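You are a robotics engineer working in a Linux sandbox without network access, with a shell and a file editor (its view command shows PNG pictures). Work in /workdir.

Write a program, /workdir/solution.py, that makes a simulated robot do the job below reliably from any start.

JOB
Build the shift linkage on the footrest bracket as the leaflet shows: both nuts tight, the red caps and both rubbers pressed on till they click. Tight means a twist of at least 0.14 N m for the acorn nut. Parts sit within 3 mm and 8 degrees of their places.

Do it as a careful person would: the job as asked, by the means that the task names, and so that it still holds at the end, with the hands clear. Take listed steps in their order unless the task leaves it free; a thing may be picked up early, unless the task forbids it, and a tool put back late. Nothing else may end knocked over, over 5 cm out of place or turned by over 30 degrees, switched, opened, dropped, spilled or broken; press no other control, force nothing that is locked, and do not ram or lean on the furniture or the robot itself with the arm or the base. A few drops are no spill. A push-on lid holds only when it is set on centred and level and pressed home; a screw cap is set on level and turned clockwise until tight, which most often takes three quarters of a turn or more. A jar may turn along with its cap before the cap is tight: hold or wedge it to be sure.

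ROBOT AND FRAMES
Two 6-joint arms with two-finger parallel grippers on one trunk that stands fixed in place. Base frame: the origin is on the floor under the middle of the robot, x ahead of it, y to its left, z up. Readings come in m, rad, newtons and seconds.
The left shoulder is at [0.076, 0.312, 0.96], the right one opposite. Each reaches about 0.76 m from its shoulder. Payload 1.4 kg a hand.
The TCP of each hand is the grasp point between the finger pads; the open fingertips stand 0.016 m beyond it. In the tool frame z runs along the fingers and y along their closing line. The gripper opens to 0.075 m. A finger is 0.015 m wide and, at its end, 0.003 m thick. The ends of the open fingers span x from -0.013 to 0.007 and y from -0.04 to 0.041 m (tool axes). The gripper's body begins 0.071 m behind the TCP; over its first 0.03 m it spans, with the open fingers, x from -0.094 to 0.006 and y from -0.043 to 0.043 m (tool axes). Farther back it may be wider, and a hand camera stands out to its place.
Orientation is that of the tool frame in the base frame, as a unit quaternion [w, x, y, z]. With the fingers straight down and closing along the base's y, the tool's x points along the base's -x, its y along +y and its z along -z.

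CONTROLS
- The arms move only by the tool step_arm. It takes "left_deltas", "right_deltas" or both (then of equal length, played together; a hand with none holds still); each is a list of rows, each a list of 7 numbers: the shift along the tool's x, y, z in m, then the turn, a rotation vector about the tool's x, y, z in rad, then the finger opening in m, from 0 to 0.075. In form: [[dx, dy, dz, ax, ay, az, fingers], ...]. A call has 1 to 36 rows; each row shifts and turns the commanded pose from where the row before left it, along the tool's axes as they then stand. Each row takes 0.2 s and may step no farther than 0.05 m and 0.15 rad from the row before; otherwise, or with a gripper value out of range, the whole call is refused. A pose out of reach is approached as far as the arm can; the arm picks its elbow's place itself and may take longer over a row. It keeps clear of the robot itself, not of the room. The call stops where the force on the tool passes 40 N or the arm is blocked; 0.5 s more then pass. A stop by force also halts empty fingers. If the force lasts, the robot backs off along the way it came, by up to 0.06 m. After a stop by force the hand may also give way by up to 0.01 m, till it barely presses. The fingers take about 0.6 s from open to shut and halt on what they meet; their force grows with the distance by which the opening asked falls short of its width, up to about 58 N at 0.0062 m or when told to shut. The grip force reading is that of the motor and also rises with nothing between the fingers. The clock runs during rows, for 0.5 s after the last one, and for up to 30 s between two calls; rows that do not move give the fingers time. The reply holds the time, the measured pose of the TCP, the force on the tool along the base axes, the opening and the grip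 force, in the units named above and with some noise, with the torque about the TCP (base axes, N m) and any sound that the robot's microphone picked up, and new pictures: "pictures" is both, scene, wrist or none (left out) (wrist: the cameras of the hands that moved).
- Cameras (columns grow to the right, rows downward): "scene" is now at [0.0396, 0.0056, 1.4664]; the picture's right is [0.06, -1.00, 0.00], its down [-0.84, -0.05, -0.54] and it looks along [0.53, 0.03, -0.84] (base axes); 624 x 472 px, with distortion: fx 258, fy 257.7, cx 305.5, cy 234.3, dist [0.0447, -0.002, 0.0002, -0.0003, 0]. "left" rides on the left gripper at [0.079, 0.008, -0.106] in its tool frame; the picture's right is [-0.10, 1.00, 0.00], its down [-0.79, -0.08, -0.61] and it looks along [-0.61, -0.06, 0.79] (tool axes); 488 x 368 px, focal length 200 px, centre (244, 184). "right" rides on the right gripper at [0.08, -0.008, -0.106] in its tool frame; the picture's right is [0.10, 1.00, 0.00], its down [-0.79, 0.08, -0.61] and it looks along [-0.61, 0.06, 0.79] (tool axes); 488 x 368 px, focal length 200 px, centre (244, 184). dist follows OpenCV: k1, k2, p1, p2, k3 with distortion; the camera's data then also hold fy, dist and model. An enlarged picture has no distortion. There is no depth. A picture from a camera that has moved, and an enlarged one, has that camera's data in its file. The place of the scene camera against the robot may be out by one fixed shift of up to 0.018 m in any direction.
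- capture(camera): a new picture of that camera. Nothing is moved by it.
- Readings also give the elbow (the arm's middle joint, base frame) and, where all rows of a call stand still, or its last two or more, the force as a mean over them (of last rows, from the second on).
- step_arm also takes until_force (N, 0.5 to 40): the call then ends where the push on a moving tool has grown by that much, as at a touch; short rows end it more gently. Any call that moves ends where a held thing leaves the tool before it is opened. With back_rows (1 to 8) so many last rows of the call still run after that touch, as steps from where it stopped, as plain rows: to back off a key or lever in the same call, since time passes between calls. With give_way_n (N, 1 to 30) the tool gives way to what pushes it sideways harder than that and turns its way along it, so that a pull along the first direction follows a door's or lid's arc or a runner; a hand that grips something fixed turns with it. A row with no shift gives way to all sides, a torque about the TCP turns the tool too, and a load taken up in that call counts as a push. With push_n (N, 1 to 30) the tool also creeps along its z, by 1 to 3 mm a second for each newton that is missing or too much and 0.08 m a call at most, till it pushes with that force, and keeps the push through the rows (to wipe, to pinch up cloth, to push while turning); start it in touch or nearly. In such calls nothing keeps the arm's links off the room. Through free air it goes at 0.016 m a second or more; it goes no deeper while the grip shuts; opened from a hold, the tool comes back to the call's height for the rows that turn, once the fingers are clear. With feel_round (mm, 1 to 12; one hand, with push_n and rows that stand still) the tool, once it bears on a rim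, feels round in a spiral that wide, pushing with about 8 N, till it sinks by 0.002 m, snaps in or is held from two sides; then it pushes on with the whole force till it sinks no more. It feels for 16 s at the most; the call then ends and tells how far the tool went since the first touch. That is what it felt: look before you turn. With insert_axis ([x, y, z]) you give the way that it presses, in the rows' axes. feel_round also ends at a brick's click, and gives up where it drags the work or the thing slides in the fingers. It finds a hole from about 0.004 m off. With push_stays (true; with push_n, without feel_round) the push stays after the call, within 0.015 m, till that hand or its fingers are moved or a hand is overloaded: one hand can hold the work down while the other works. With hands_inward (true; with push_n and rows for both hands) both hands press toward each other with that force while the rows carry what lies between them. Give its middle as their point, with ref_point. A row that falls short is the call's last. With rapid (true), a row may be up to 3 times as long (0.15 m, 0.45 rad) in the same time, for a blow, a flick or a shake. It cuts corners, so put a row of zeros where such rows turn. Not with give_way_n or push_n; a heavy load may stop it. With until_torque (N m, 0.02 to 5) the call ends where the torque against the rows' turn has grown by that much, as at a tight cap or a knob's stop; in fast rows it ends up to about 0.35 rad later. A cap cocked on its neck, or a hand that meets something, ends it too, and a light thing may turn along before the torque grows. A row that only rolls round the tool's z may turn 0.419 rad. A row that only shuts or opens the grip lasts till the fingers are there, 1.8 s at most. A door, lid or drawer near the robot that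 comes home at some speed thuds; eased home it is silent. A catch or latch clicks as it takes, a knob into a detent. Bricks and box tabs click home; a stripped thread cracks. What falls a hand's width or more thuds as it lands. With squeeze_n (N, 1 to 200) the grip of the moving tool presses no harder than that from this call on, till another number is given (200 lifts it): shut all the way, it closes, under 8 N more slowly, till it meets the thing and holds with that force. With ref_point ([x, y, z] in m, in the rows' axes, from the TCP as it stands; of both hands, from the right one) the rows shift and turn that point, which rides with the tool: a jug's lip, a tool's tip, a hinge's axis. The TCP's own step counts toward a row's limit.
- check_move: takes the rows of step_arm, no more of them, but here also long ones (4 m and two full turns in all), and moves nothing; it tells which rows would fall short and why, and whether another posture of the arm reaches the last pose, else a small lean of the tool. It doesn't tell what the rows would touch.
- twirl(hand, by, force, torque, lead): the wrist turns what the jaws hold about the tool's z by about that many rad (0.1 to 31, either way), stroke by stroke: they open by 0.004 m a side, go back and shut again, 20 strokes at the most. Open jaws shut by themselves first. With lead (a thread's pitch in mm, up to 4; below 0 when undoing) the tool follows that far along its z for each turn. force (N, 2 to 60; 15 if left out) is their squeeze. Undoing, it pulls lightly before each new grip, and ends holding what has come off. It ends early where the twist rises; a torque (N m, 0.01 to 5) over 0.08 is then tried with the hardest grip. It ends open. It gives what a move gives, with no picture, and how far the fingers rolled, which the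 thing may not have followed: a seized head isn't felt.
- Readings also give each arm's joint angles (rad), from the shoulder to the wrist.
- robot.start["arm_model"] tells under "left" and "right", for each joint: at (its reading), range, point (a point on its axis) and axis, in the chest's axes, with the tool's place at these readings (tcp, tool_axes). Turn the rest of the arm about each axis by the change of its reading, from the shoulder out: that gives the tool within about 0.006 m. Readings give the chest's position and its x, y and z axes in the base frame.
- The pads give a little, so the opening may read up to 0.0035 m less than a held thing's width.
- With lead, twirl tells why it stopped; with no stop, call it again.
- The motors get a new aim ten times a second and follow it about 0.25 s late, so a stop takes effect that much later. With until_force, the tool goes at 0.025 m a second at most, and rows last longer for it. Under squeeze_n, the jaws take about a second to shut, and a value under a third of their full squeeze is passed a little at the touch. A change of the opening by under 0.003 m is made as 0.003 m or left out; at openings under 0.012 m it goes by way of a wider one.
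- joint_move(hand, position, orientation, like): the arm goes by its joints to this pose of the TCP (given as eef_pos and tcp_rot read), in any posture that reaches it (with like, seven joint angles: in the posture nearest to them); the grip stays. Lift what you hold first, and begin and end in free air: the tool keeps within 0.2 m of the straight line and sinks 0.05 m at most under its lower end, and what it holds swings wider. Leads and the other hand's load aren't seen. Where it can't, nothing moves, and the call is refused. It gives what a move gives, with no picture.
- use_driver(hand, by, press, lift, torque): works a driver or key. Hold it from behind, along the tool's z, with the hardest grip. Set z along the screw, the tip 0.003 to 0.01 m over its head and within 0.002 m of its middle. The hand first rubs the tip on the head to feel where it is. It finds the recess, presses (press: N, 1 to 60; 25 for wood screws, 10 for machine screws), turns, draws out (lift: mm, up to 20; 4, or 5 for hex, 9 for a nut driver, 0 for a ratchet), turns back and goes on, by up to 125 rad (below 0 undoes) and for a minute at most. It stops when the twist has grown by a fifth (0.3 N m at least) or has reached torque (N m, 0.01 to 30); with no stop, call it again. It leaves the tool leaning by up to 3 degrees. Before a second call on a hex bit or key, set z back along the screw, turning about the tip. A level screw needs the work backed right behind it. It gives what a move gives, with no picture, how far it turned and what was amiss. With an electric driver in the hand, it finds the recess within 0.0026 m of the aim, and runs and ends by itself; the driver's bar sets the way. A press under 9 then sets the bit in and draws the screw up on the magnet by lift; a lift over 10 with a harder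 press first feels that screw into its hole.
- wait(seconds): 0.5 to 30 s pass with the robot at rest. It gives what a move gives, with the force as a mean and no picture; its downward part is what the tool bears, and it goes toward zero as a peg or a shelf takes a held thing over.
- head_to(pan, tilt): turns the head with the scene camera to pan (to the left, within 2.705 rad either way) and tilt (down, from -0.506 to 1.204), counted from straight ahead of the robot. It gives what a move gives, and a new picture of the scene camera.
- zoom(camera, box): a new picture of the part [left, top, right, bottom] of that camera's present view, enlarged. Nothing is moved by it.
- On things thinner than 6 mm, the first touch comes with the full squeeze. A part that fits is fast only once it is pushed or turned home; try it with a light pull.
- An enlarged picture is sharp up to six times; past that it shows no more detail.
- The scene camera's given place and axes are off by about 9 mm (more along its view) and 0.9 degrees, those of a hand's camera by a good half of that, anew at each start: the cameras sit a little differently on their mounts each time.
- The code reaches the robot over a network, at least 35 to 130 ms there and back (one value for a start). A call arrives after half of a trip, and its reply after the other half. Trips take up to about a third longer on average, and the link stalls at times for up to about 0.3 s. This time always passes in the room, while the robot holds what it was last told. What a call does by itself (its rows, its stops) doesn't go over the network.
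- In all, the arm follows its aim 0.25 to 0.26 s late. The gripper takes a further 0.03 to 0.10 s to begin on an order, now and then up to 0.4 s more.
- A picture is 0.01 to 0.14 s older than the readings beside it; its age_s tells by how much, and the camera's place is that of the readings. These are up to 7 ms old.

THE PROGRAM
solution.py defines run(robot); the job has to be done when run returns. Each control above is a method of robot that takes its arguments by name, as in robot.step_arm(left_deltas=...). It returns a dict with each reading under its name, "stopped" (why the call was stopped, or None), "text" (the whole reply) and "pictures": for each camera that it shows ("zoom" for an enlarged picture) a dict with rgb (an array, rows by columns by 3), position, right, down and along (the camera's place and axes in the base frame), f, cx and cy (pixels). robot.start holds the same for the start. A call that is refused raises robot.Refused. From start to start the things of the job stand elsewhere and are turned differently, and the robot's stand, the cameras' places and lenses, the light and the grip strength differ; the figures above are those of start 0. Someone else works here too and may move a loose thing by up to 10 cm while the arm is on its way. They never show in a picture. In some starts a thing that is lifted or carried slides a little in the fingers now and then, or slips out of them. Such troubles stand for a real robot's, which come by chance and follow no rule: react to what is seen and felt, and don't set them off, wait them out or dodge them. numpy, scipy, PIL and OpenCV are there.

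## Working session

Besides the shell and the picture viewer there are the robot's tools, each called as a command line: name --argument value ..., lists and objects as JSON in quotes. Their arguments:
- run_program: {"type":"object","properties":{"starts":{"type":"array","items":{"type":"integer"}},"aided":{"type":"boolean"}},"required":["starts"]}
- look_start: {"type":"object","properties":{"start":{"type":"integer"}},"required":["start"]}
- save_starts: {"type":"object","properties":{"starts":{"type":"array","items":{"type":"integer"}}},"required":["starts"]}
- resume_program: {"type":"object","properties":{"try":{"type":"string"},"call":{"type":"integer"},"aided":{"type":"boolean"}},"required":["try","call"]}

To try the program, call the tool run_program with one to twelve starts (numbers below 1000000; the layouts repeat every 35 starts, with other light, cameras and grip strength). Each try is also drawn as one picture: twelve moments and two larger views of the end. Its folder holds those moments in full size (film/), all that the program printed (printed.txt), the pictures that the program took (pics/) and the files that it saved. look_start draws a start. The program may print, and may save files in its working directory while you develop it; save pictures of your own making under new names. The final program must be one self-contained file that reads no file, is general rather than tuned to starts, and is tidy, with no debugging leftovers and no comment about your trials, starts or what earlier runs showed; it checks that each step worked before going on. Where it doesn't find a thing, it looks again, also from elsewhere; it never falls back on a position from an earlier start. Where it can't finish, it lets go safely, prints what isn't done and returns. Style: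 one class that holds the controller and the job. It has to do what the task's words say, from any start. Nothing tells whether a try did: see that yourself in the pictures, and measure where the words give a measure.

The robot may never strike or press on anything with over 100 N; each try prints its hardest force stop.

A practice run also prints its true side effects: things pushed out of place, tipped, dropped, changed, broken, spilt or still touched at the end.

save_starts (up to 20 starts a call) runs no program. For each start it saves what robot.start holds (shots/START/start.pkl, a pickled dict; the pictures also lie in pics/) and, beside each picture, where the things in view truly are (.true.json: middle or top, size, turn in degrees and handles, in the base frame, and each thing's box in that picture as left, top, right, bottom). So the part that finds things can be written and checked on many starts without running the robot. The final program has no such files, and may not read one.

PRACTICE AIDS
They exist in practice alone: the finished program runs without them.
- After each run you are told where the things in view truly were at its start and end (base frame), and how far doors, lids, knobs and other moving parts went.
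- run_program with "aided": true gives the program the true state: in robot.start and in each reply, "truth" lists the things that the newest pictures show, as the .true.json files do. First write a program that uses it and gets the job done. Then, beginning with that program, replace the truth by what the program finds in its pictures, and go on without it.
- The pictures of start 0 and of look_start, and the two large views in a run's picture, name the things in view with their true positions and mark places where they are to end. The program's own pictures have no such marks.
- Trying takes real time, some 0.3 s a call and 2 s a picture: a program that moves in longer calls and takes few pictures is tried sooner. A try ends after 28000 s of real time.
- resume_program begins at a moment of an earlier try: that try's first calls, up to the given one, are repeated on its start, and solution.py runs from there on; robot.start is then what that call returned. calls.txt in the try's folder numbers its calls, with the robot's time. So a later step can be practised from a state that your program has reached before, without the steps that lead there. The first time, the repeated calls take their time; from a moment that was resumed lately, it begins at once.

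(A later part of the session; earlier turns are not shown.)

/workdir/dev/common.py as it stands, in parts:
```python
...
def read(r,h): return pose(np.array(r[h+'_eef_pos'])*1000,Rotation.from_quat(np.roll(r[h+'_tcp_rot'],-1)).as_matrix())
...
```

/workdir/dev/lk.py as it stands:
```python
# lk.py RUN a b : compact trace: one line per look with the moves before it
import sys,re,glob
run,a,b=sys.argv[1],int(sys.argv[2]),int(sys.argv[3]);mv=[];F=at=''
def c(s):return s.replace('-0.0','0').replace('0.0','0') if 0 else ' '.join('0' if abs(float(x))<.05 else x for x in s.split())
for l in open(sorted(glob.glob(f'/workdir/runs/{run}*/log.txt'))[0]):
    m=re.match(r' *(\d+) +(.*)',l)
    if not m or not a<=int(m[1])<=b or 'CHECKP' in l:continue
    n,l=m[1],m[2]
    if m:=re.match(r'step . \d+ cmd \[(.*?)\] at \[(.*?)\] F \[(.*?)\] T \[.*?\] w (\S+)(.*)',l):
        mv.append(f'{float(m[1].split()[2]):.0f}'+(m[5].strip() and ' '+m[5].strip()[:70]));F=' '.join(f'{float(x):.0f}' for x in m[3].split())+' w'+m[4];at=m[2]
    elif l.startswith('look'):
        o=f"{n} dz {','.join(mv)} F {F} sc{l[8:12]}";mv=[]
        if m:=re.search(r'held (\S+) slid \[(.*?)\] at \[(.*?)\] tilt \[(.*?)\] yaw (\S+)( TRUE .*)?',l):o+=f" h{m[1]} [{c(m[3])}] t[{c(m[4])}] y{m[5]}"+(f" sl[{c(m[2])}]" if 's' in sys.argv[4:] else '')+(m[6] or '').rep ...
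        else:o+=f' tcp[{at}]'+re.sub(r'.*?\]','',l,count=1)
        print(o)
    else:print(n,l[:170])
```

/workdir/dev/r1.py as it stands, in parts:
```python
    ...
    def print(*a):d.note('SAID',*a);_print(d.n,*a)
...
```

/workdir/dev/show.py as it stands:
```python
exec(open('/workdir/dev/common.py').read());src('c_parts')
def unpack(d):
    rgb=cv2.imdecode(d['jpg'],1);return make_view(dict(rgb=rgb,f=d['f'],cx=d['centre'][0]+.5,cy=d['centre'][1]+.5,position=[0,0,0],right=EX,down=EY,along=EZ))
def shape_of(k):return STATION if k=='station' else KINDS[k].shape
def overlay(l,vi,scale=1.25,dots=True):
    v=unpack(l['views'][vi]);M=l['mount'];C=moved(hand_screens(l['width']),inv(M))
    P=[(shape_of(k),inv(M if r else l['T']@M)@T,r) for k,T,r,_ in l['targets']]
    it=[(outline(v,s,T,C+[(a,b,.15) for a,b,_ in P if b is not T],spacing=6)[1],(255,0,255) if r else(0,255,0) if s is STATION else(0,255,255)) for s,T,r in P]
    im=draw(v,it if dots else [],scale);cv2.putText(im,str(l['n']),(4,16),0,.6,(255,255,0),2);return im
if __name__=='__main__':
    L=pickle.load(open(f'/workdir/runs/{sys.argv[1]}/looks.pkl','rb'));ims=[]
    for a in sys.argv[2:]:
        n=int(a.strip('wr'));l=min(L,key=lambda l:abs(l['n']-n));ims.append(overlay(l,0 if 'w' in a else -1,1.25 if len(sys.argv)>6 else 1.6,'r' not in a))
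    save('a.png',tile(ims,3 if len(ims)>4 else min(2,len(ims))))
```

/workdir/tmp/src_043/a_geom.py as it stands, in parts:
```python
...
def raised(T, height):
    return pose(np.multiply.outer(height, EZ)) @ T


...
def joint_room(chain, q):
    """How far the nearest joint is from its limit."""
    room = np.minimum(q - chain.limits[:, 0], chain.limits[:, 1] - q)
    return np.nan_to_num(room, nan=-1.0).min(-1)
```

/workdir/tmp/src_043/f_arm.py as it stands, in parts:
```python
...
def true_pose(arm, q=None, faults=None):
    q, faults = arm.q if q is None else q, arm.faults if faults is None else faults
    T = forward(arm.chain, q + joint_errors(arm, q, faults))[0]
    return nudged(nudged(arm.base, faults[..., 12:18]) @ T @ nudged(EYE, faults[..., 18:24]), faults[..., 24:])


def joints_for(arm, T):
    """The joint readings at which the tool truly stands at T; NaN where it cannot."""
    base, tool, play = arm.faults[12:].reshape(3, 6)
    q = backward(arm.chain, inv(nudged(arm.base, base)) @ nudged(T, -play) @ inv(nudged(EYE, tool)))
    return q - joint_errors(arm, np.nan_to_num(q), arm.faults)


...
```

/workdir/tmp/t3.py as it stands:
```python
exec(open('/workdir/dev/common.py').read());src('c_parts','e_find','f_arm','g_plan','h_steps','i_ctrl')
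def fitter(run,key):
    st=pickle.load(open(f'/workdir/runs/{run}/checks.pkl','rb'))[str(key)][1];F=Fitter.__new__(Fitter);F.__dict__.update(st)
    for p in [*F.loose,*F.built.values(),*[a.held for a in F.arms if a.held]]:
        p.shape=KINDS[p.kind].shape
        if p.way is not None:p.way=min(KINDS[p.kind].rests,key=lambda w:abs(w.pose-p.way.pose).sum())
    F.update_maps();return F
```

View /workdir/tmp/a.png

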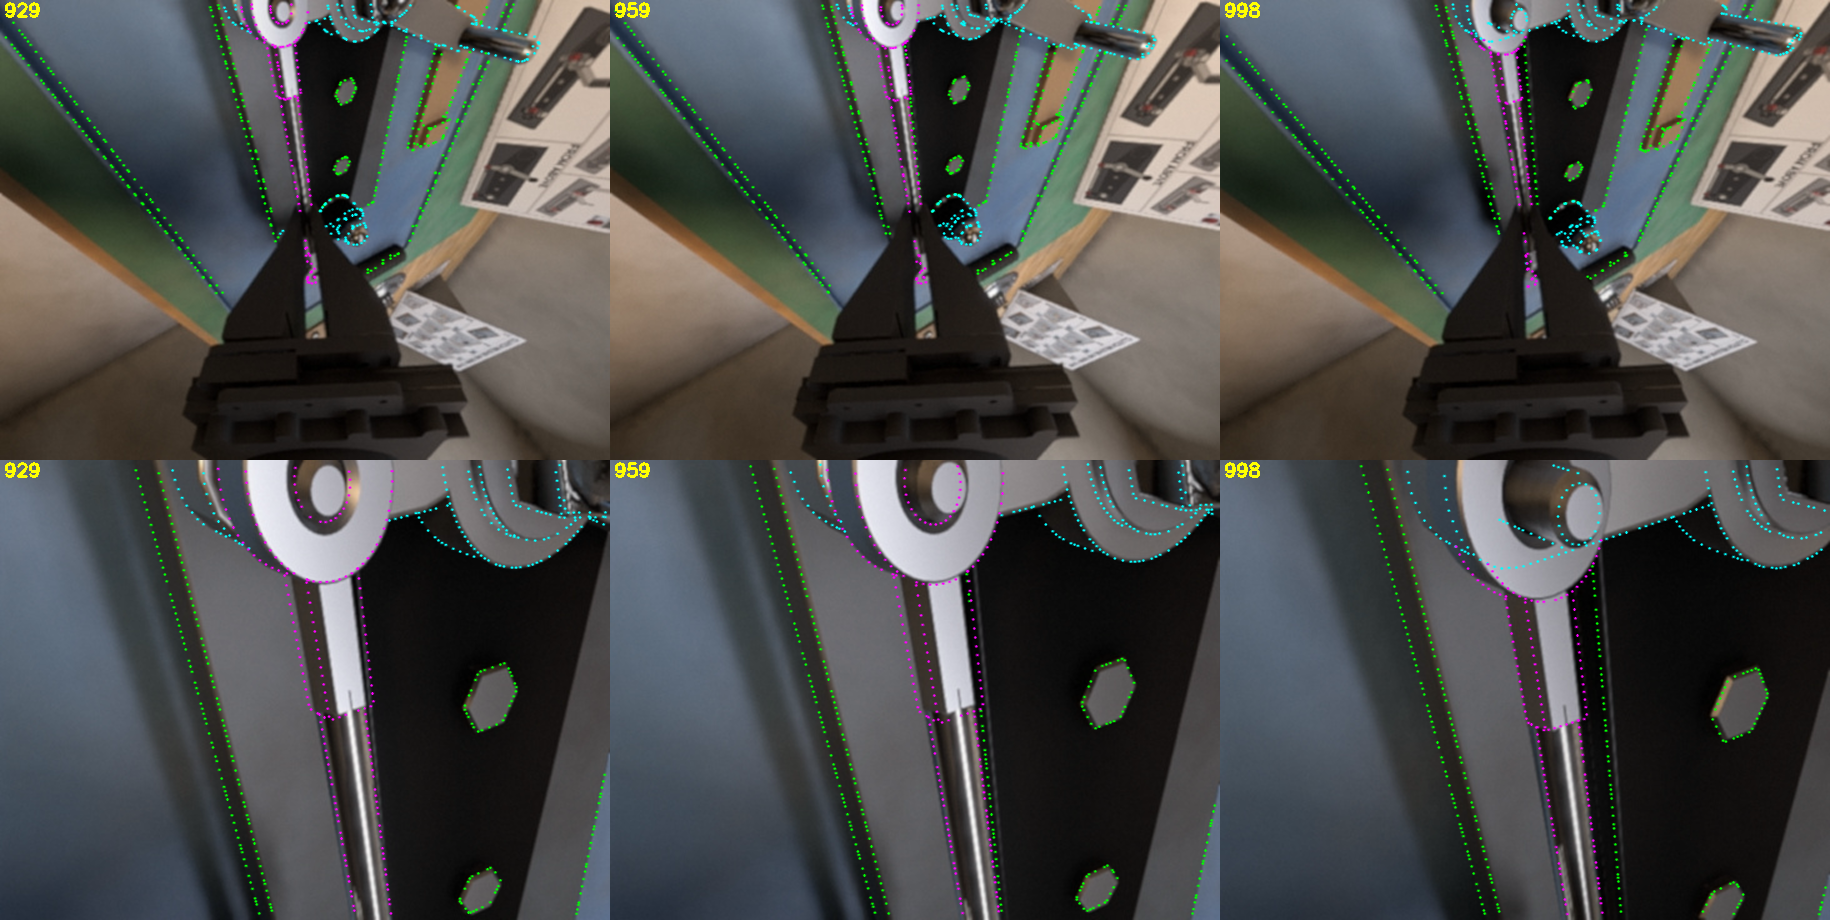

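```bash
cd /workdir; python3 dev/lk.py 045_start8 1017 1134 s | cut -c1-150 | sed -E 's/ w5[^ ]* / /'; grep -E "^ *10(23|26|4[0-9]) +look" runs/045_start8/log.txt | sed -E 's/.*built/built/; s/held.*//' ; OMP_NUM_THREADS=1 python3 dev/show.py 045_start8 1030w 1060w 1131w 1030 1060 1131
```

```text
1017 dz  F  sc0.75 tcp[] aim 0.2 built 0.00 0.83 0.00 0.00 0.00 0.00 lv -3.4 rod 0.51 at [121.3 -9.9 16.2] 0.1
1020 dz 25 F 0 -1 -2 sc0.78 h0.60 [115.5 -6.6 26.5] t[1.5 -1.0] y0.1 sl[0.1 0 -0.2 0.1 0.4 0] T [116 -7 30] t2 y0
1020 PLACE rod
1023 dz 50 F -1 1 -0 sc0.86 h0.60 [-48.1 -23.5 88.3] t[-0.1 0.7] y0.4 sl[0.1 0.5 0.4 0.1 0.3 -0.5] T [-48 -24 91] t1 y0
1031 dz -20,-1,0,2,2,2 F 1 0 -2 sc0.87 h0.60 [-51.9 -26.9 65.9] t[0.3 4.6] y-0.1 sl[0.1 0.5 0.4 0.1 0.3 -0.5] T [-52 -28 68] t5 y-1
1037 dz 0,1,0,0 F -0 -0 -0 sc0.86 h0.60 [-51.6 -27.0 67.1] t[0.5 4.4] y-0.0 sl[0.1 0.5 0.4 0.1 0.3 -0.5] T [-52 -28 70] t4 y-1
1041 dz -0,-1 F 0 -0 1 sc0.88 h0.62 [-49.1 -29.1 68.3] t[-0.2 4.9] y-0.2 sl[0.1 0.5 0.4 0.1 0.3 -0.5] T [-49 -29 71] t5 y-1
1045 dz -1,-1 F 1 1 -0 sc0.87 h0.60 [-49.5 -27.3 68.2] t[-0.2 4.5] y0.1 sl[0.1 0.5 0.4 0.1 0.3 -0.5] T [-50 -28 71] t4 y0
1048 dz -2 F 1 0 -0 sc0.87 h0.60 [-49.6 -26.9 67.1] t[-0.2 4.3] y0.1 sl[0.1 0.5 0.4 0.1 0.3 -0.5] T [-50 -27 70] t4 y0
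1051 dz -2 F -1 0 0 sc0.87 h0.59 [-49.5 -26.8 63.6] t[-0.1 4.3] y0.1 sl[0.1 0.5 0.4 0.1 0.3 -0.5] T [-50 -27 66] t4 y0
1054 dz -2 F -1 -1 -1 sc0.86 h0.60 [-49.4 -26.8 61.6] t[-0.2 4.4] y0.1 sl[0.1 0.5 0.4 0.1 0.3 -0.5] T [-49 -28 64] t4 y0
1057 dz -2 F 1 1 -0 sc0.82 h0.58 [-49.7 -27.1 59.2] t[-0.3 4.5] y0.2 sl[0.1 0.5 0.4 0.1 0.3 -0.5] T [-50 -27 62] t4 y0
1060 dz -2 F -1 0 0 sc0.87 h0.64 [-50.6 -26.9 55.3] t[0.2 4.3] y-0.2 sl[0.1 0.5 0.4 0.1 0.3 -0.5] T [-51 -28 58] t4 y-1
1060 TAP 4 True
1064 dz 0,0 F -1 1 0 sc0.87 h0.63 [-49.8 -28.0 54.9] t[0.2 4.3] y-0.1 sl[0.1 0.5 0.4 0.1 0.3 -0.5] T [-50 -28 58] t4 y-1
1068 dz 1,1 F -1 0 -1 sc0.87 h0.62 [-49.7 -28.9 55.5] t[0.3 4.3] y0.0 sl[0.1 0.5 0.4 0.1 0.3 -0.5] T [-50 -29 58] t4 y0
1071 dz -2 F 1 0 0 sc0.85 h0.64 [-50.0 -29.8 54.2] t[0 4.5] y0.2 sl[0.1 0.5 0.4 0.1 0.3 -0.5] T [-50 -31 57] t4 y0
1074 dz -2 F 0 0 -0 sc0.83 h0.63 [-50.1 -29.8 53.1] t[-0.1 4.5] y0.2 sl[0.1 0.5 0.4 0.1 0.3 -0.5] T [-50 -31 56] t5 y0
1077 dz -2 F -0 0 1 sc0.84 h0.63 [-49.8 -29.7 52.8] t[-0.3 4.6] y0.3 sl[0.1 0.5 0.4 0.1 0.3 -0.5] T [-50 -30 55] t5 y0
1080 dz -5 F -1 1 2 sc0.83 h0.64 [-49.7 -29.7 52.6] t[-0.2 4.6] y0.3 sl[0.1 0.5 0.4 0.1 0.3 -0.5] T [-50 -31 55] t5 y0
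1083 dz -5 F -2 1 2 sc0.82 h0.63 [-49.6 -29.8 52.5] t[-0.2 4.6] y0.4 sl[0.1 0.5 0.4 0.1 0.3 -0.5] T [-50 -31 55] t5 y0
1086 dz -5 F -0 1 3 sc0.80 h0.61 [-49.7 -29.9 52.3] t[-0.1 4.6] y0.3 sl[0.1 0.5 0.4 0.1 0.3 -0.5] T [-50 -31 55] t5 y0
1089 dz -5 F -1 1 3 sc0.78 h0.61 [-49.7 -30.1 51.9] t[0 4.6] y0.3 sl[0.1 0.5 0.4 0.1 0.3 -0.5] T [-50 -31 55] t5 y0
1092 dz -5 F -0 1 4 sc0.77 h0.57 [-49.7 -30.2 51.6] t[0 4.7] y0.4 sl[0.1 0.5 0.4 0.1 0.3 -0.5] T [-50 -31 54] t5 y0
1092 TAP 4 False
1096 dz 25,6 F 0 -0 -1 sc0.78 h0.59 [-49.8 -30.6 51.2] t[-0.1 5.0] y0.1 sl[0 0.4 0.7 0 -0.1 -0.4] T [-50 -31 54] t5 y0
1099 dz 4 F 0 -0 -1 sc0.85 h0.60 [-50.2 -30.4 56.8] t[-0.1 5.1] y0.1 sl[0 0.4 0.7 0 -0.1 -0.4] T [-50 -31 60] t5 y0
1102 dz -1 F -1 1 0 sc0.85 h0.62 [-50.6 -30.4 56.7] t[0 4.8] y-0.3 sl[0 0.4 0.7 0 -0.1 -0.4] T [-51 -31 60] t4 y-1
1105 dz -3 F -2 1 -0 sc0.87 h0.59 [-50.6 -30.6 57.0] t[0 4.7] y-0.3 sl[0 0.4 0.7 0 -0.1 -0.4] T [-51 -31 60] t4 y-1
1108 dz -3 F -0 0 -1 sc0.83 h0.64 [-50.8 -30.3 54.4] t[0.2 4.5] y-0.4 sl[0 0.4 0.7 0 -0.1 -0.4] T [-51 -31 57] t4 y-1
1111 dz -2 F -2 0 -1 sc0.82 h0.63 [-50.4 -30.6 53.5] t[0.2 4.5] y-0.4 sl[0 0.4 0.7 0 -0.1 -0.4] T [-50 -31 56] t4 y-1
1114 dz -5 F 2 -1 0 sc0.78 h0.62 [-50.2 -30.6 52.8] t[0.2 4.5] y-0.2 sl[0 0.4 0.7 0 -0.1 -0.4] T [-50 -31 56] t4 y0
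1117 dz -5 F 2 -0 1 sc0.81 h0.60 [-50.0 -31.0 51.8] t[0.1 4.6] y0.1 sl[0 0.4 0.7 0 -0.1 -0.4] T [-50 -31 55] t4 y0
1120 dz -5 F 0 0 0 sc0.78 h0.59 [-49.9 -30.6 50.7] t[0.1 4.7] y0.0 sl[0 0.4 0.7 0 -0.1 -0.4] T [-50 -31 54] t4 y0
1123 dz -5 F 2 -1 1 sc0.78 h0.60 [-49.9 -30.7 50.3] t[0.1 4.8] y0.1 sl[0 0.4 0.7 0 -0.1 -0.4] T [-50 -31 53] t4 y0
1126 dz -5 F 2 -3 3 sc0.77 h0.59 [-49.9 -30.7 48.7] t[-0.2 5.0] y-0.0 sl[0 0.4 0.7 0 -0.1 -0.4] T [-50 -31 52] t4 y0
1126 TAP 7 True
1129 dz -5 F 1 0 2 sc0.82 h0.67 [-48.0 -32.7 39.7] t[-1.5 3.7] y-1.2 sl[-1.5 0.4 4.7 -1.8 -1.3 0] T [-50 -31 47] t1 y0
1131 dz  F 1 0 2 sc0.82 h0.67 [-48.1 -32.5 39.9] t[-1.6 4.2] y-1.5 sl[-1.4 0.3 4.5 -1.9 -1.8 0.1] T [-50 -31 47] t1 y0
1131 SAID rod: an eye of the rod has missed its pin
1132 SAID rod: the left arm was stopped on its way: out of reach
built 0.00 0.62 0.79 0.43 0.55 0.51 lv -3.3 
built 0.00 0.58 0.75 0.67 0.49 0.56 lv -2.7 
built 0.00 0.58 0.70 0.72 0.51 0.50 lv -2.6 
built 0.00 0.54 0.68 0.74 0.45 0.51 lv -2.6 
```

View /workdir/tmp/a.png

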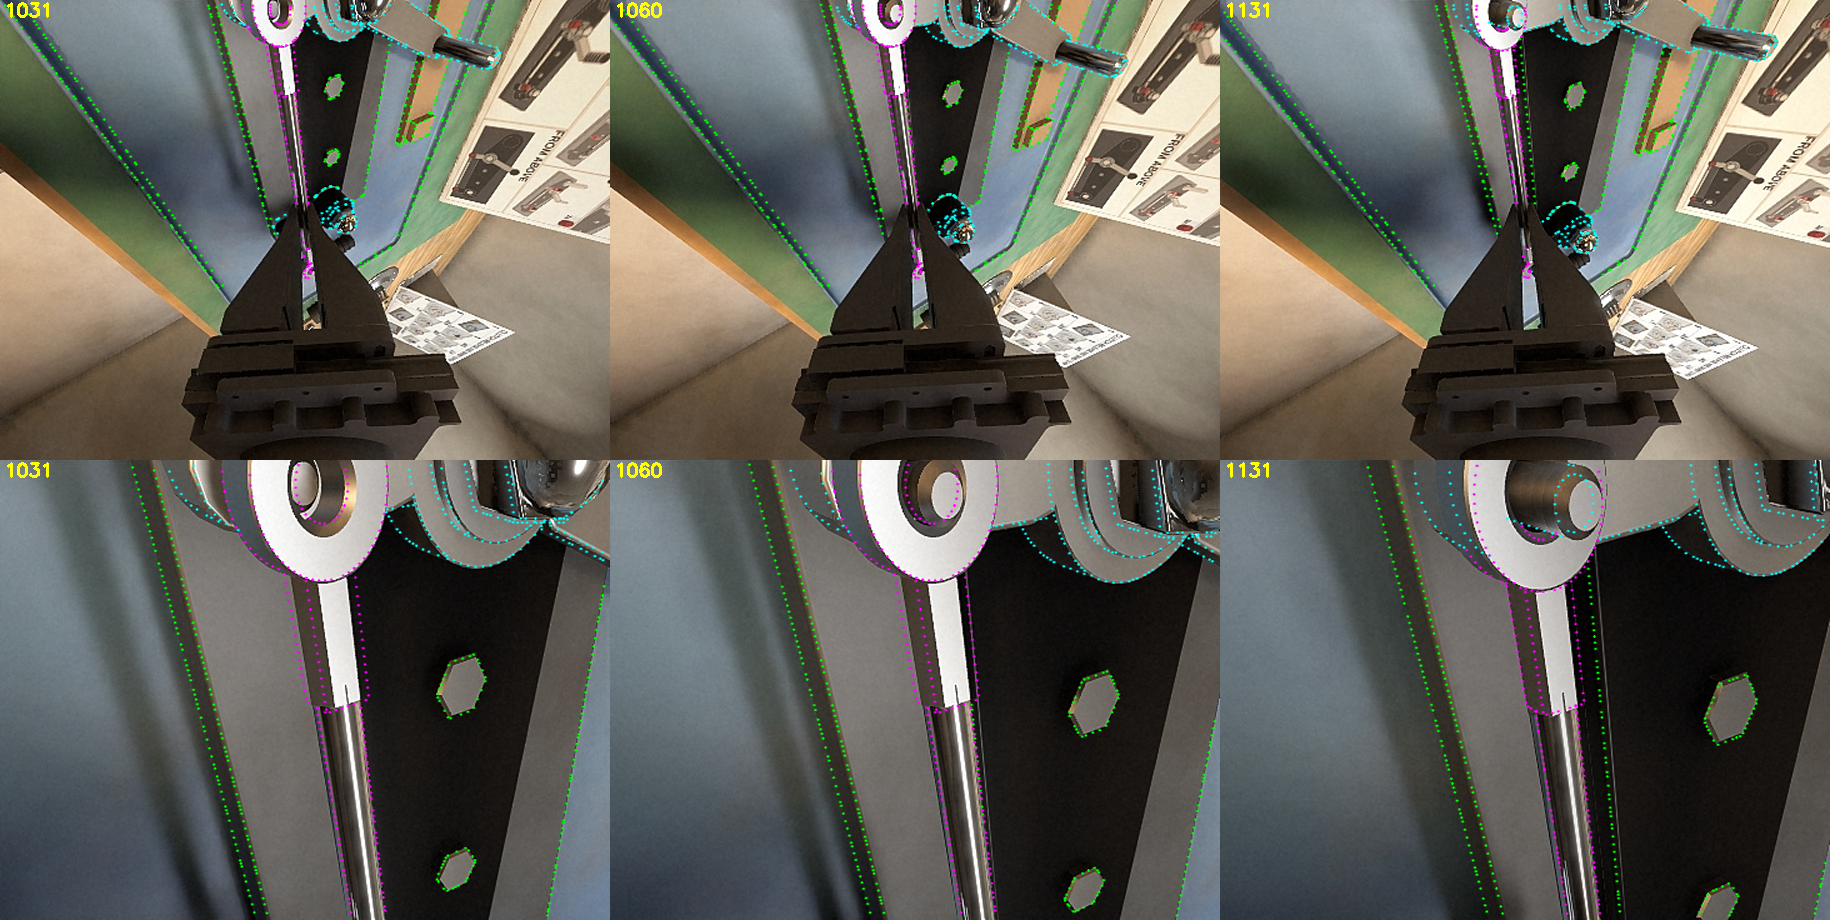

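```bash
cd /workdir; python3 dev/lk.py 045_start9 636 710 s | cut -c1-200 | sed -E 's/built.*lv [^ ]*//'; OMP_NUM_THREADS=1 python3 dev/show.py 045_start9 645w 645 654 690w 690 698
```

```text
642 SURVEY rod 1.05 cap 1.89 cap 1.51 peg 1.64 t0.34 toe 1.68 t0.33 nut 1.34
642 TRUTH lev[10.0 30.0 54.0]t1 was[-5.0 40.0 43.0]t0 arm[-23.0 -100.0 42.0]t0 nut[-5.0 40.0 54.0]t0
642 PICK nut right cost 0.59 relay from [146.8 -282.0 -0.1] z [6.6 -2.7 -7.1] x [-6.6 2.7 -7.1] place z [7.1 0.0 -7.1] x [-7.1 0.0 -7.1] open 34
645 dz 12 F -2 1 -0 w33.7/0 sc0.78 tcp[140.7 -281.1 66.1] aim 0.0  nut 0.55 at [146.9 -281.8 -0.2] -24.5
648 dz -18 F 1 0 -0 w33.7/0 sc0.74 tcp[139.1 -278.9 48.7] aim -0.5  nut 0.32 at [139.8 -280.9 -0.6] -38.8
651 dz 5 F -2 -1 0 w33.7/0 sc0.59 tcp[136.8 -274.6 51.6] aim 0.5  nut 0.26 at [139.8 -280.9 -0.6] -38.8
654 dz -0 F 1 1 -0 w33.7/0 sc0.60 tcp[135.0 -273.9 49.8] aim 0.8  nut 0.27 at [139.8 -280.9 -0.6] -38.8
655 SAID shaft nut: the nut is not where it was seen
664 SURVEY rod 1.06 cap 1.89 cap 1.51 peg 1.64 t0.38 toe 1.64 t0.32 nut 1.30
664 TRUTH lev[10.0 30.0 54.0]t1 was[-5.0 40.0 43.0]t0 arm[-23.0 -100.0 42.0]t0 nut[-5.0 40.0 54.0]t0
664 PICK nut right cost 0.59 relay from [146.9 -282.0 -0.0] z [6.7 -2.3 -7.1] x [-6.7 2.3 -7.1] place z [7.1 0.0 -7.1] x [-7.1 0.0 -7.1] open 34
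667 dz 15,138,12 F -2 -0 1 w33.7/0 sc0.80 tcp[135.6 -278.2 70.0] aim 0.0  nut 0.55 at [146.9 -281.7 -0.3] 36.9
670 dz -23 F -1 -0 1 w33.7/0 sc0.81 tcp[140.6 -279.9 49.4] aim 0.8  nut 0.30 at [146.9 -281.7 -0.3] 36.9
673 dz 2 F -2 0 1 w33.7/0 sc0.71 tcp[140.9 -279.0 48.0] aim 0.5  nut 0.35 at [141.3 -278.0 -0.6] 41.8
677 dz -0,7 F 0 -1 0 w33.7/0 sc0.75 tcp[136.0 -274.8 51.4] aim -4.7  nut 0.34 at [141.5 -277.6 -0.6] 44.1
681 dz -0,-0 F 0 0 -1 w33.7/0 sc0.78 tcp[135.0 -275.6 50.1] aim -3.9  nut 0.30 at [142.0 -277.8 -0.8] 44.5
685 dz -20,-8 F -2 -1 0 w33.7/0 sc0.56 tcp[136.2 -276.5 29.2] aim 3.8  nut 0.30 at [140.9 -282.5 -1.3] 58.4
689 dz -4,1 F 2 -0 -1 w33.7/0 sc0.72 tcp[133.1 -282.4 26.1] aim 0.1  nut 0.43 at [141.7 -284.4 -1.4] 56.6
694 dz 2,5,2 F 3 1 0 w33.7/0 sc0.51 tcp[133.3 -283.0 28.3] aim -5.5  nut 0.35 at [141.5 -282.7 -2.1] 71.9
698 dz 0,-1 F -1 -0 -0 w33.7/0 sc0.67 tcp[134.8 -285.6 29.2] aim -3.5  nut 0.39 at [148.7 -281.8 -0.9] 91.0
699 SAID shaft nut: the nut is not where it was seen
708 SURVEY rod 1.06 cap 1.89 cap 1.50 peg 1.64 t0.34 toe 1.65 t0.30 nut 0.92(293mm)
708 TRUTH lev[10.0 30.0 54.0]t1 was[-5.0 40.0 43.0]t0 arm[-23.0 -100.0 42.0]t0 nut[-5.0 40.0 54.0]t0
708 SAID shaft nut: no grip brings the nut to its place
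```

View /workdir/tmp/a.png

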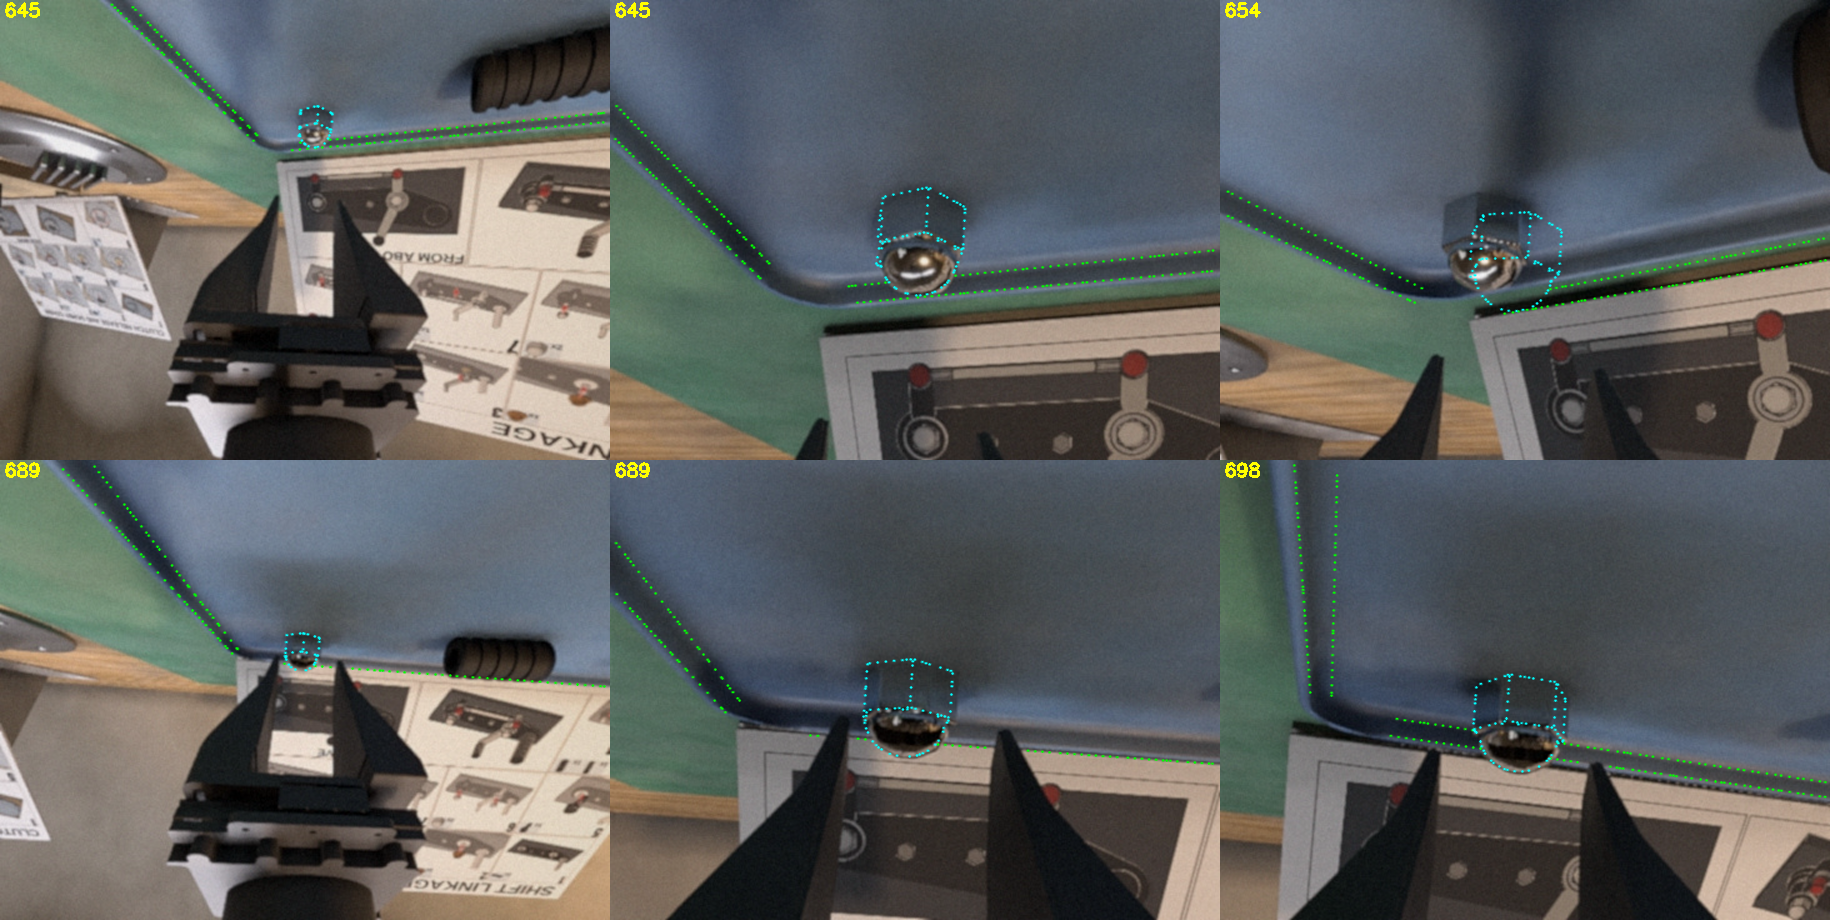

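```bash
cd /workdir; python3 dev/lk.py 045_start8 325 398 | cut -c1-170 | sed -E 's/built.*lv [^ ]*//'; cat > tmp/t9.py <<'E'
exec(open('/workdir/tmp/t3.py').read())
F=fitter('045_start13','end');a=F.arms[1];print(a.q,joint_room(a.chain,a.q),a.chain.limits.T);T=true_pose(a);print(T)
for h in (0,10,25,50,80,120):print(h,joints_for(a,raised(T,h)))
F=fitter('045_start8',344);a=F.arms[0];print(a.q,joint_room(a.chain,a.q));T=true_pose(a);print(T)
for h in (0,10,25,50,80,120):print(h,joints_for(a,raised(T,h)))
E
OMP_NUM_THREADS=1 python3 tmp/t9.py
```

```text
325 SURVEY rod 1.01 cap 1.84 cap 1.82 peg 1.58 t0.44 arm 1.56 toe 1.55 t0.37 nut 1.53 nut 1.44
325 TRUTH bus[-5.0 40.0 34.0]t2 lev[10.0 29.0 54.0]t2 was[-5.0 40.0 44.0]t2
325 PICK arm left cost 2.71 direct from [-97.7 -223.2 -0.4] z [-1.9 -6.8 -7.1] x [1.9 6.8 -7.1] place z [5.4 4.5 -7.1] x [-5.4 -4.5 -7.1] open 46.7
329 dz 11,-23 F -3 2 0 w47.1/0 sc0.69 tcp[-89.8 -212.0 69.3] aim 0.0  arm 0.65 at [-99.4 -226.1 -0.6] -146.0
332 dz -18 F 1 -1 0 w47.1/0 sc0.66 tcp[-96.2 -220.3 57.5] aim 3.4  arm 0.72 at [-99.9 -227.8 -1.2] -146.5
335 dz -24 F -2 2 2 w47.1/0 sc0.64 tcp[-97.0 -219.0 30.8] aim 0.6  arm 0.80 at [-100.1 -224.3 -1.1] -146.9
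338 dz -8 F -1 2 0 w47.1/0 sc0.61 tcp[-98.1 -217.4 24.0] aim 1.0  arm 0.81 at [-99.8 -223.8 -0.9] -147.1
341 dz 0 {'squeeze_n': 45} F -0 2 -1 w30.9/43 sc0.60 tcp[-96.6 -217.5 23.4] aim 0.4  arm 0.85 at [-99.1 -224.8 -0.9] -145.9
344 dz 25 F 1 -0 -1 w30.9/42 sc0.62 h0.86 [-104.2 -219.5 11.5] t[1.3 -1.8] y-145.6 T [-87 -208 29] t2 y215
344 PLACE shift arm
344 SAID shift arm: the left arm finds no free way
347 dz 19 F 0 1 -0 w30.9/43 sc0.57 h0.88 [-98.3 -224.5 33.4] t[0.3 -0.9] y-144.8 T [-82 -211 50] t0 y215
352 dz -23,-6,0 F 3 -0 -1 w30.9/42 sc0.59 h0.87 [-93.5 -221.9 12.9] t[-0.7 1.0] y-144.9 T [-83 -212 26] t1 y214
355 dz -2 F -1 1 -1 w30.9/43 sc0.60 h0.87 [-94.4 -221.1 12.2] t[-0.6 0.8] y-144.8 T [-84 -211 25] t1 y214
358 dz -1 F -3 3 -0 w30.9/42 sc0.63 h0.88 [-95.9 -220.4 9.4] t[-0.1 0.4] y-145.1 T [-85 -210 22] t0 y214
364 dz -9,-2,-2,-1 F -0 0 2 w30.9/42 sc0.61 h0.88 [-91.6 -228.5 -1.5] t[-0.2 -0.5] y-146.0 T [-84 -215 16] t0 y213
372 dz 1,1,1,1,1,1 F -2 2 0 w30.9/42 sc0.84 h0.85 [-104.7 -226.6 -4.0] t[-0.2 -0.2] y-146.3 T [-91 -208 16] t0 y213
377 dz 4,0,-0 F 0 -1 -1 w30.9/42 sc0.83 h0.88 [-94.4 -223.1 0.4] t[1.0 0.1] y-146.2 T [-83 -206 19] t1 y213
385 dz 0,1,1,1,1,1 F -2 2 0 w30.9/42 sc0.78 h0.88 [-100.4 -226.0 -1.6] t[-0.4 -0.3] y-145.4 T [-86 -206 20] t0 y214
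398 SURVEY rod 1.00 cap 1.84 cap 1.82 peg 1.58 t0.44 toe 1.56 t0.40 nut 1.55 nut 1.44 arm 1.54
398 TRUTH bus[-5.0 40.0 35.0]t2 lev[10.0 29.0 54.0]t2 was[-5.0 40.0 44.0]t2
398 PICK arm right cost 0.03 relay from [-101.6 -216.6 0.1] z [1.7 0.4 -9.8] x [-9.5 -2.5 -1.7] place z [0.9 1.5 -9.8] x [-4.9 -8.5 -1.7] open 46.7
[0.89 1.3  0.38 1.26 1.81 0.79] 0.274984463897457 [[-2.58 -1.54  0.03 -1.54  0.03 -2.06]
 [ 3.02  2.06  3.05  1.54  3.11  2.06]]
[[-0.95 -0.04  0.32 -8.83]
 [-0.04  1.    0.02 38.2 ]
 [-0.32  0.   -0.95 78.3 ]
 [ 0.    0.    0.    1.  ]]
0 [0.89 1.3  0.38 1.26 1.81 0.79]
10 [0.89  nan  nan  nan 1.81 0.79]
25 [0.89  nan  nan  nan 1.81 0.79]
50 [0.89  nan  nan  nan 1.81 0.79]
80 [0.89  nan  nan  nan 1.81 0.79]
120 [0.89  nan  nan  nan 1.81 0.79]
[ 0.75  1.07  1.1   0.54  0.85 -1.02] 0.8146115396934543
[[   0.19    0.96   -0.21 -101.73]
 [   0.69   -0.28   -0.67 -213.15]
 [  -0.7    -0.02   -0.71   35.91]
 [   0.      0.      0.      1.  ]]
0 [ 0.75  1.07  1.1   0.54  0.85 -1.02]
10 [ 0.75  1.05  1.09  0.57  0.85 -1.02]
25 [ 0.75  1.03  1.08  0.61  0.85 -1.02]
50 [ 0.75  0.99  1.04  0.68  0.85 -1.02]
80 [ 0.74  0.96  0.98  0.78  0.85 -1.02]
120 [ 0.74  0.95  0.85  0.92  0.85 -1.02]
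```

```bash
cd /workdir; python3 dev/lk.py 045_start4 215 241 | cut -c1-190 | sed -E 's/built.*lv [^ ]*//'; echo; python3 dev/lk.py 045_start13 401 431 | cut -c1-190 | sed -E 's/built.*lv [^ ]*//'; echo;  python3 dev/lk.py 045_start14 280 298 | cut -c1-190 | sed -E 's/built.*lv [^ ]*//'; grep -h -B3 "slipped" runs/045_start{4,9,12}/log.txt runs/042*/log.txt | grep -v CHECK| cut -c1-130; OMP_NUM_THREADS=1 python3 dev/show.py 045_start13 404 420
```

```text
216 dz  F  sc0.68 tcp[] aim -4.3 
216 BUILT lever 0.54 [-0.2 0.2 1.1 1.5 -0.2 0.4] True
216 STEP washer cpu 64 sim 218
225 SURVEY rod 1.07 was 1.23 cap 1.85 cap 1.37 peg 1.54 t0.33 arm 1.41 toe 1.70 t0.26 nut 1.57 nut 1.50
225 TRUTH bus[-5.0 40.0 34.0]t1 lev[11.0 30.0 54.0]t1
225 PICK washer left cost 0.01 direct from [-75.1 255.6 13.9] z [-0.0 -0.0 -10.0] x [-10.0 0.0 0.0] place z [-0.0 -0.0 -10.0] x [5.0 8.7 -0.0] open 42.6
228 dz 99,-185 F -1 1 -0 w44.1/0 sc0.63 tcp[-78.1 252.7 73.1] aim 0.0  washer 0.63 at [-74.1 254.8 13.7] -0.0
231 dz -15 F -0 1 0 w44.1/0 sc0.68 tcp[-70.9 255.1 59.4] aim 2.1  washer 0.74 at [-74.1 254.6 13.4] -0.0
234 dz -22 F 0 -0 0 w44.1/0 sc0.66 tcp[-72.9 254.2 36.7] aim 1.7  washer 0.77 at [-73.8 254.9 13.3] -0.0
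237 dz -10 F -0 -0 -0 w44.1/0 sc0.67 tcp[-73.3 254.7 26.1] aim 1.0  washer 0.68 at [-73.8 254.8 13.3] 0.0
240 SAID washer: the fingers did not shut on the washer

401 SURVEY rod 0.95 cap 1.84 cap 1.80 peg 1.61 toe 1.70 t0.31 nut 1.51 nut 1.41
401 TRUTH lev[11.0 30.0 54.0]t3 was[-5.0 40.0 44.0]t2 arm[-23.0 -100.0 42.0]t0
401 PICK nut left cost 0.0 direct from [-14.7 190.3 -0.1] z [-0.0 0.0 -10.0] x [-10.0 0.1 0.0] place z [0.0 -0.0 -10.0] x [-5.0 8.7 -0.0] open 34
404 dz -188 F -2 1 0 w33.9/0 sc0.76 tcp[-12.9 190.3 67.3] aim 0.0  nut 0.47 at [-12.4 186.5 -0.0] -5.5
407 dz -17 F -1 1 0 w33.9/0 sc0.77 tcp[-11.2 188.2 50.3] aim 0.7  nut 0.44 at [-12.8 187.3 -0.1] -8.9
410 dz -1 F -1 0 0 w33.9/0 sc0.65 tcp[-12.5 187.7 48.9] aim -0.2  nut 0.32 at [-13.5 187.4 -0.1] -20.7
413 dz 0 F -1 -0 1 w33.9/0 sc0.71 tcp[-12.8 186.8 47.1] aim -2.3  nut 0.46 at [-16.0 190.2 -0.2] -11.8
416 dz 1 F -1 0 -0 w33.9/0 sc0.72 tcp[-16.3 188.3 46.8] aim -4.0  nut 0.54 at [-15.3 190.1 -0.2] -1.6
420 dz -18,-4 F 1 0 -0 w33.9/0 sc0.66 tcp[-14.6 190.7 29.4] aim 0.3  nut 0.28 at [-15.3 190.1 -0.2] -1.6
421 SAID pivot nut: the nut is not where it was seen
430 SURVEY rod 0.94 cap 1.84 cap 1.83 peg 1.59 toe 1.68 t0.30 nut 1.40 nut 1.52
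430 TRUTH bus[-5.0 40.0 34.0]t0 lev[11.0 30.0 54.0]t3 was[-5.0 40.0 44.0]t2 arm[-23.0 -100.0 42.0]t0
430 PICK nut right cost 1.5 direct from [-56.1 -349.6 -4.1] z [0.4 3.4 -9.4] x [-1.2 -9.3 -3.4] place z [0.9 3.3 -9.4] x [-2.4 -9.1 -3.4] open 34

280 SURVEY rod 1.11 cap 1.81 cap 1.75 peg 1.59 t0.51 arm 1.53 toe 1.60 nut 1.57 nut 1.49
280 TRUTH lev[10.0 29.0 54.0]t1 was[-5.0 40.0 44.0]t1
280 PICK arm right cost 0.09 direct from [33.4 -221.1 -0.6] z [1.4 1.1 -9.8] x [-7.8 -6.1 -1.7] place z [1.3 1.1 -9.8] x [-7.5 -6.3 -1.7] open 46.7
283 dz -136 F -1 0 0 w47.0/0 sc0.75 tcp[31.1 -223.4 71.9] aim 0.0  arm 0.05 at [33.4 -221.1 -0.6] -2.0
287 dz -24,0 F 2 1 0 w47.0/0 sc0.74 tcp[32.3 -221.0 48.7] aim -2.6  arm 0.05 at [33.4 -221.1 -0.6] -2.0
288 SAID shift arm: the arm is not where it was seen
297 SURVEY rod 1.11 cap 1.81 cap 1.76 peg 1.59 t0.50 toe 1.60 nut 1.57 nut 1.47 arm 1.54
297 TRUTH bus[-5.0 40.0 34.0]t0 lev[10.0 29.0 54.0]t1 was[-5.0 40.0 44.0]t1
297 PICK arm right cost 0.08 direct from [-30.3 -188.5 -0.1] z [1.4 1.1 -9.8] x [-7.7 -6.1 -1.7] place z [1.3 1.1 -9.8] x [-7.5 -6.3 -1.7] open 46.7
 330 step r 5 cmd [0.3 0.2 25.0] at [-1.8 -242.2 36.5] F [1.2 0.5 -0.9] T [-0.03  0.    0.04] w 30.8/41   
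 332     look sc 0.67/469 d [-0.1 0.3 0.8 -0.1 0.0 0.1] aim -8.9 built 0.00 0.78 0.00 lv 1.5 held 0.49 slid [-0.0 0.1 0.2 0.1 0.3 
 333 step r 12 cmd [-1.5 -30.6 12.8] at [-14.5 -270.4 53.3] F [0.7 0.3 0.0] T [-0.02 -0.01 -0.03] w 0.0/37  stopped in row 10 (rig
 333 SAID shift arm: the arm has slipped out of the fingers
--
  73     look sc 0.71/1110 d [-0.0 0.4 0.5 0.3 0.2 0.1] aim -7.1 held 0.88 slid [0.0 -0.2 -0.2 0.1 -0.4 0.3] at [-84.4 168.3 17.5]
  73 PLACE bushing
  74 step l 35 cmd [70.2 124.4 30.5] at [-82.2 169.6 94.7] F [2.8 0.4 -0.2] T [0.03 0.01 0.01] w 0.7/0  stopped in row 5 (left han
  74 SAID bushing: the bushing has slipped out of the fingers
--
 194     look sc 0.76/539 d [1.1 0.6 -0.7 0.1 -0.1 0.1] aim -9.2 built 0.00 held 0.70 slid [0.1 -0.2 -0.2 -0.1 0.2 -0.9] at [49.6 
 194 PLACE lever
 195 step l 30 cmd [57.8 -124.9 72.6] at [47.9 176.5 158.8] F [2.7 -0.3 -0.4] T [0.01 0.   0.  ] w 0.0/23  stopped in row 9 (left 
 195 SAID lever: the lever has slipped out of the fingers
--
 191     look sc 0.70/558 d [0.6 0.0 -1.1 -0.1 0.2 -0.2] aim -7.8 built 0.00 held 0.34 slid [1.0 0.5 2.4 0.3 -0.1 -2.2] at [47.7 1
 191 PLACE lever
 192 step l 30 cmd [79.3 -120.6 71.0] at [50.9 188.5 39.4] F [-3.3 -1.6 -0.4] T [-0.02 -0.01  0.03] w 7.5/0  stopped in row 1 (lef
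 192 SAID lever: the lever has slipped out of the fingers
--
1013 step r 10 cmd [0.8 4.8 0.1] at [-9.7 -98.9 75.5] F [4.0 1.5 0.3] T [0.01 0.03 0.03] w 16.7/16 {'until_torque': 0.14, 'squeeze
1014 step r 10 cmd [2.7 -3.9 -0.1] at [-8.3 -104.9 73.7] F [-3.6 -0.6 -0.3] T [ 0.01 -0.02 -0.03] w 29.7/0   
1015 step r 10 cmd [0.8 5.7 0.0] at [-12.3 -94.3 79.2] F [-3.9 -2.6 0.8] T [ 0.04 -0.04  0.04] w 0.0/18 {'until_torque': 0.14, 'sq
1015 SAID shaft nut: the nut has slipped out of the fingers
--
1345     look sc 0.00/55 d [0.4 6.6 2.8 -0.2 0.1 0.0] aim 0.0 built 0.00 0.00 0.00 0.00 0.00 0.00 0.00 0.00 0.00 0.22 lv -7.1 held
1346 step r 36 cmd [-39.0 -352.2 6.0] at [7.7 -194.5 96.2] F [-2.1 -0.5 -0.2] T [ 0.01 -0.01  0.02] w 24.3/0  stopped in row 31 (r
1347 step r 20 cmd [-4.0 -187.8 -64.4] at [31.1 -374.4 33.4] F [-2.6 -0.2 0.5] T [ 0.01 -0.02  0.01] w 0.3/0   
1347 SAID peg rubber: the peg rubber has slipped out of the fingers
--
 309     look sc 0.68/784 d [-0.1 -0.4 -0.3 -0.0 0.1 0.0] aim -10.5 built 0.00 0.62 0.00 lv -0.7 held 0.56 slid [0.2 0.3 -0.1 0.0 
 309 PLACE shift arm
 310 step r 9 cmd [-14.9 99.5 62.7] at [1.1 -123.7 107.1] F [-0.1 -0.3 0.2] T [-0.01  0.   -0.01] w 0.0/13  stopped in row 6 (righ
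 310 SAID shift arm: the arm has slipped out of the fingers
```

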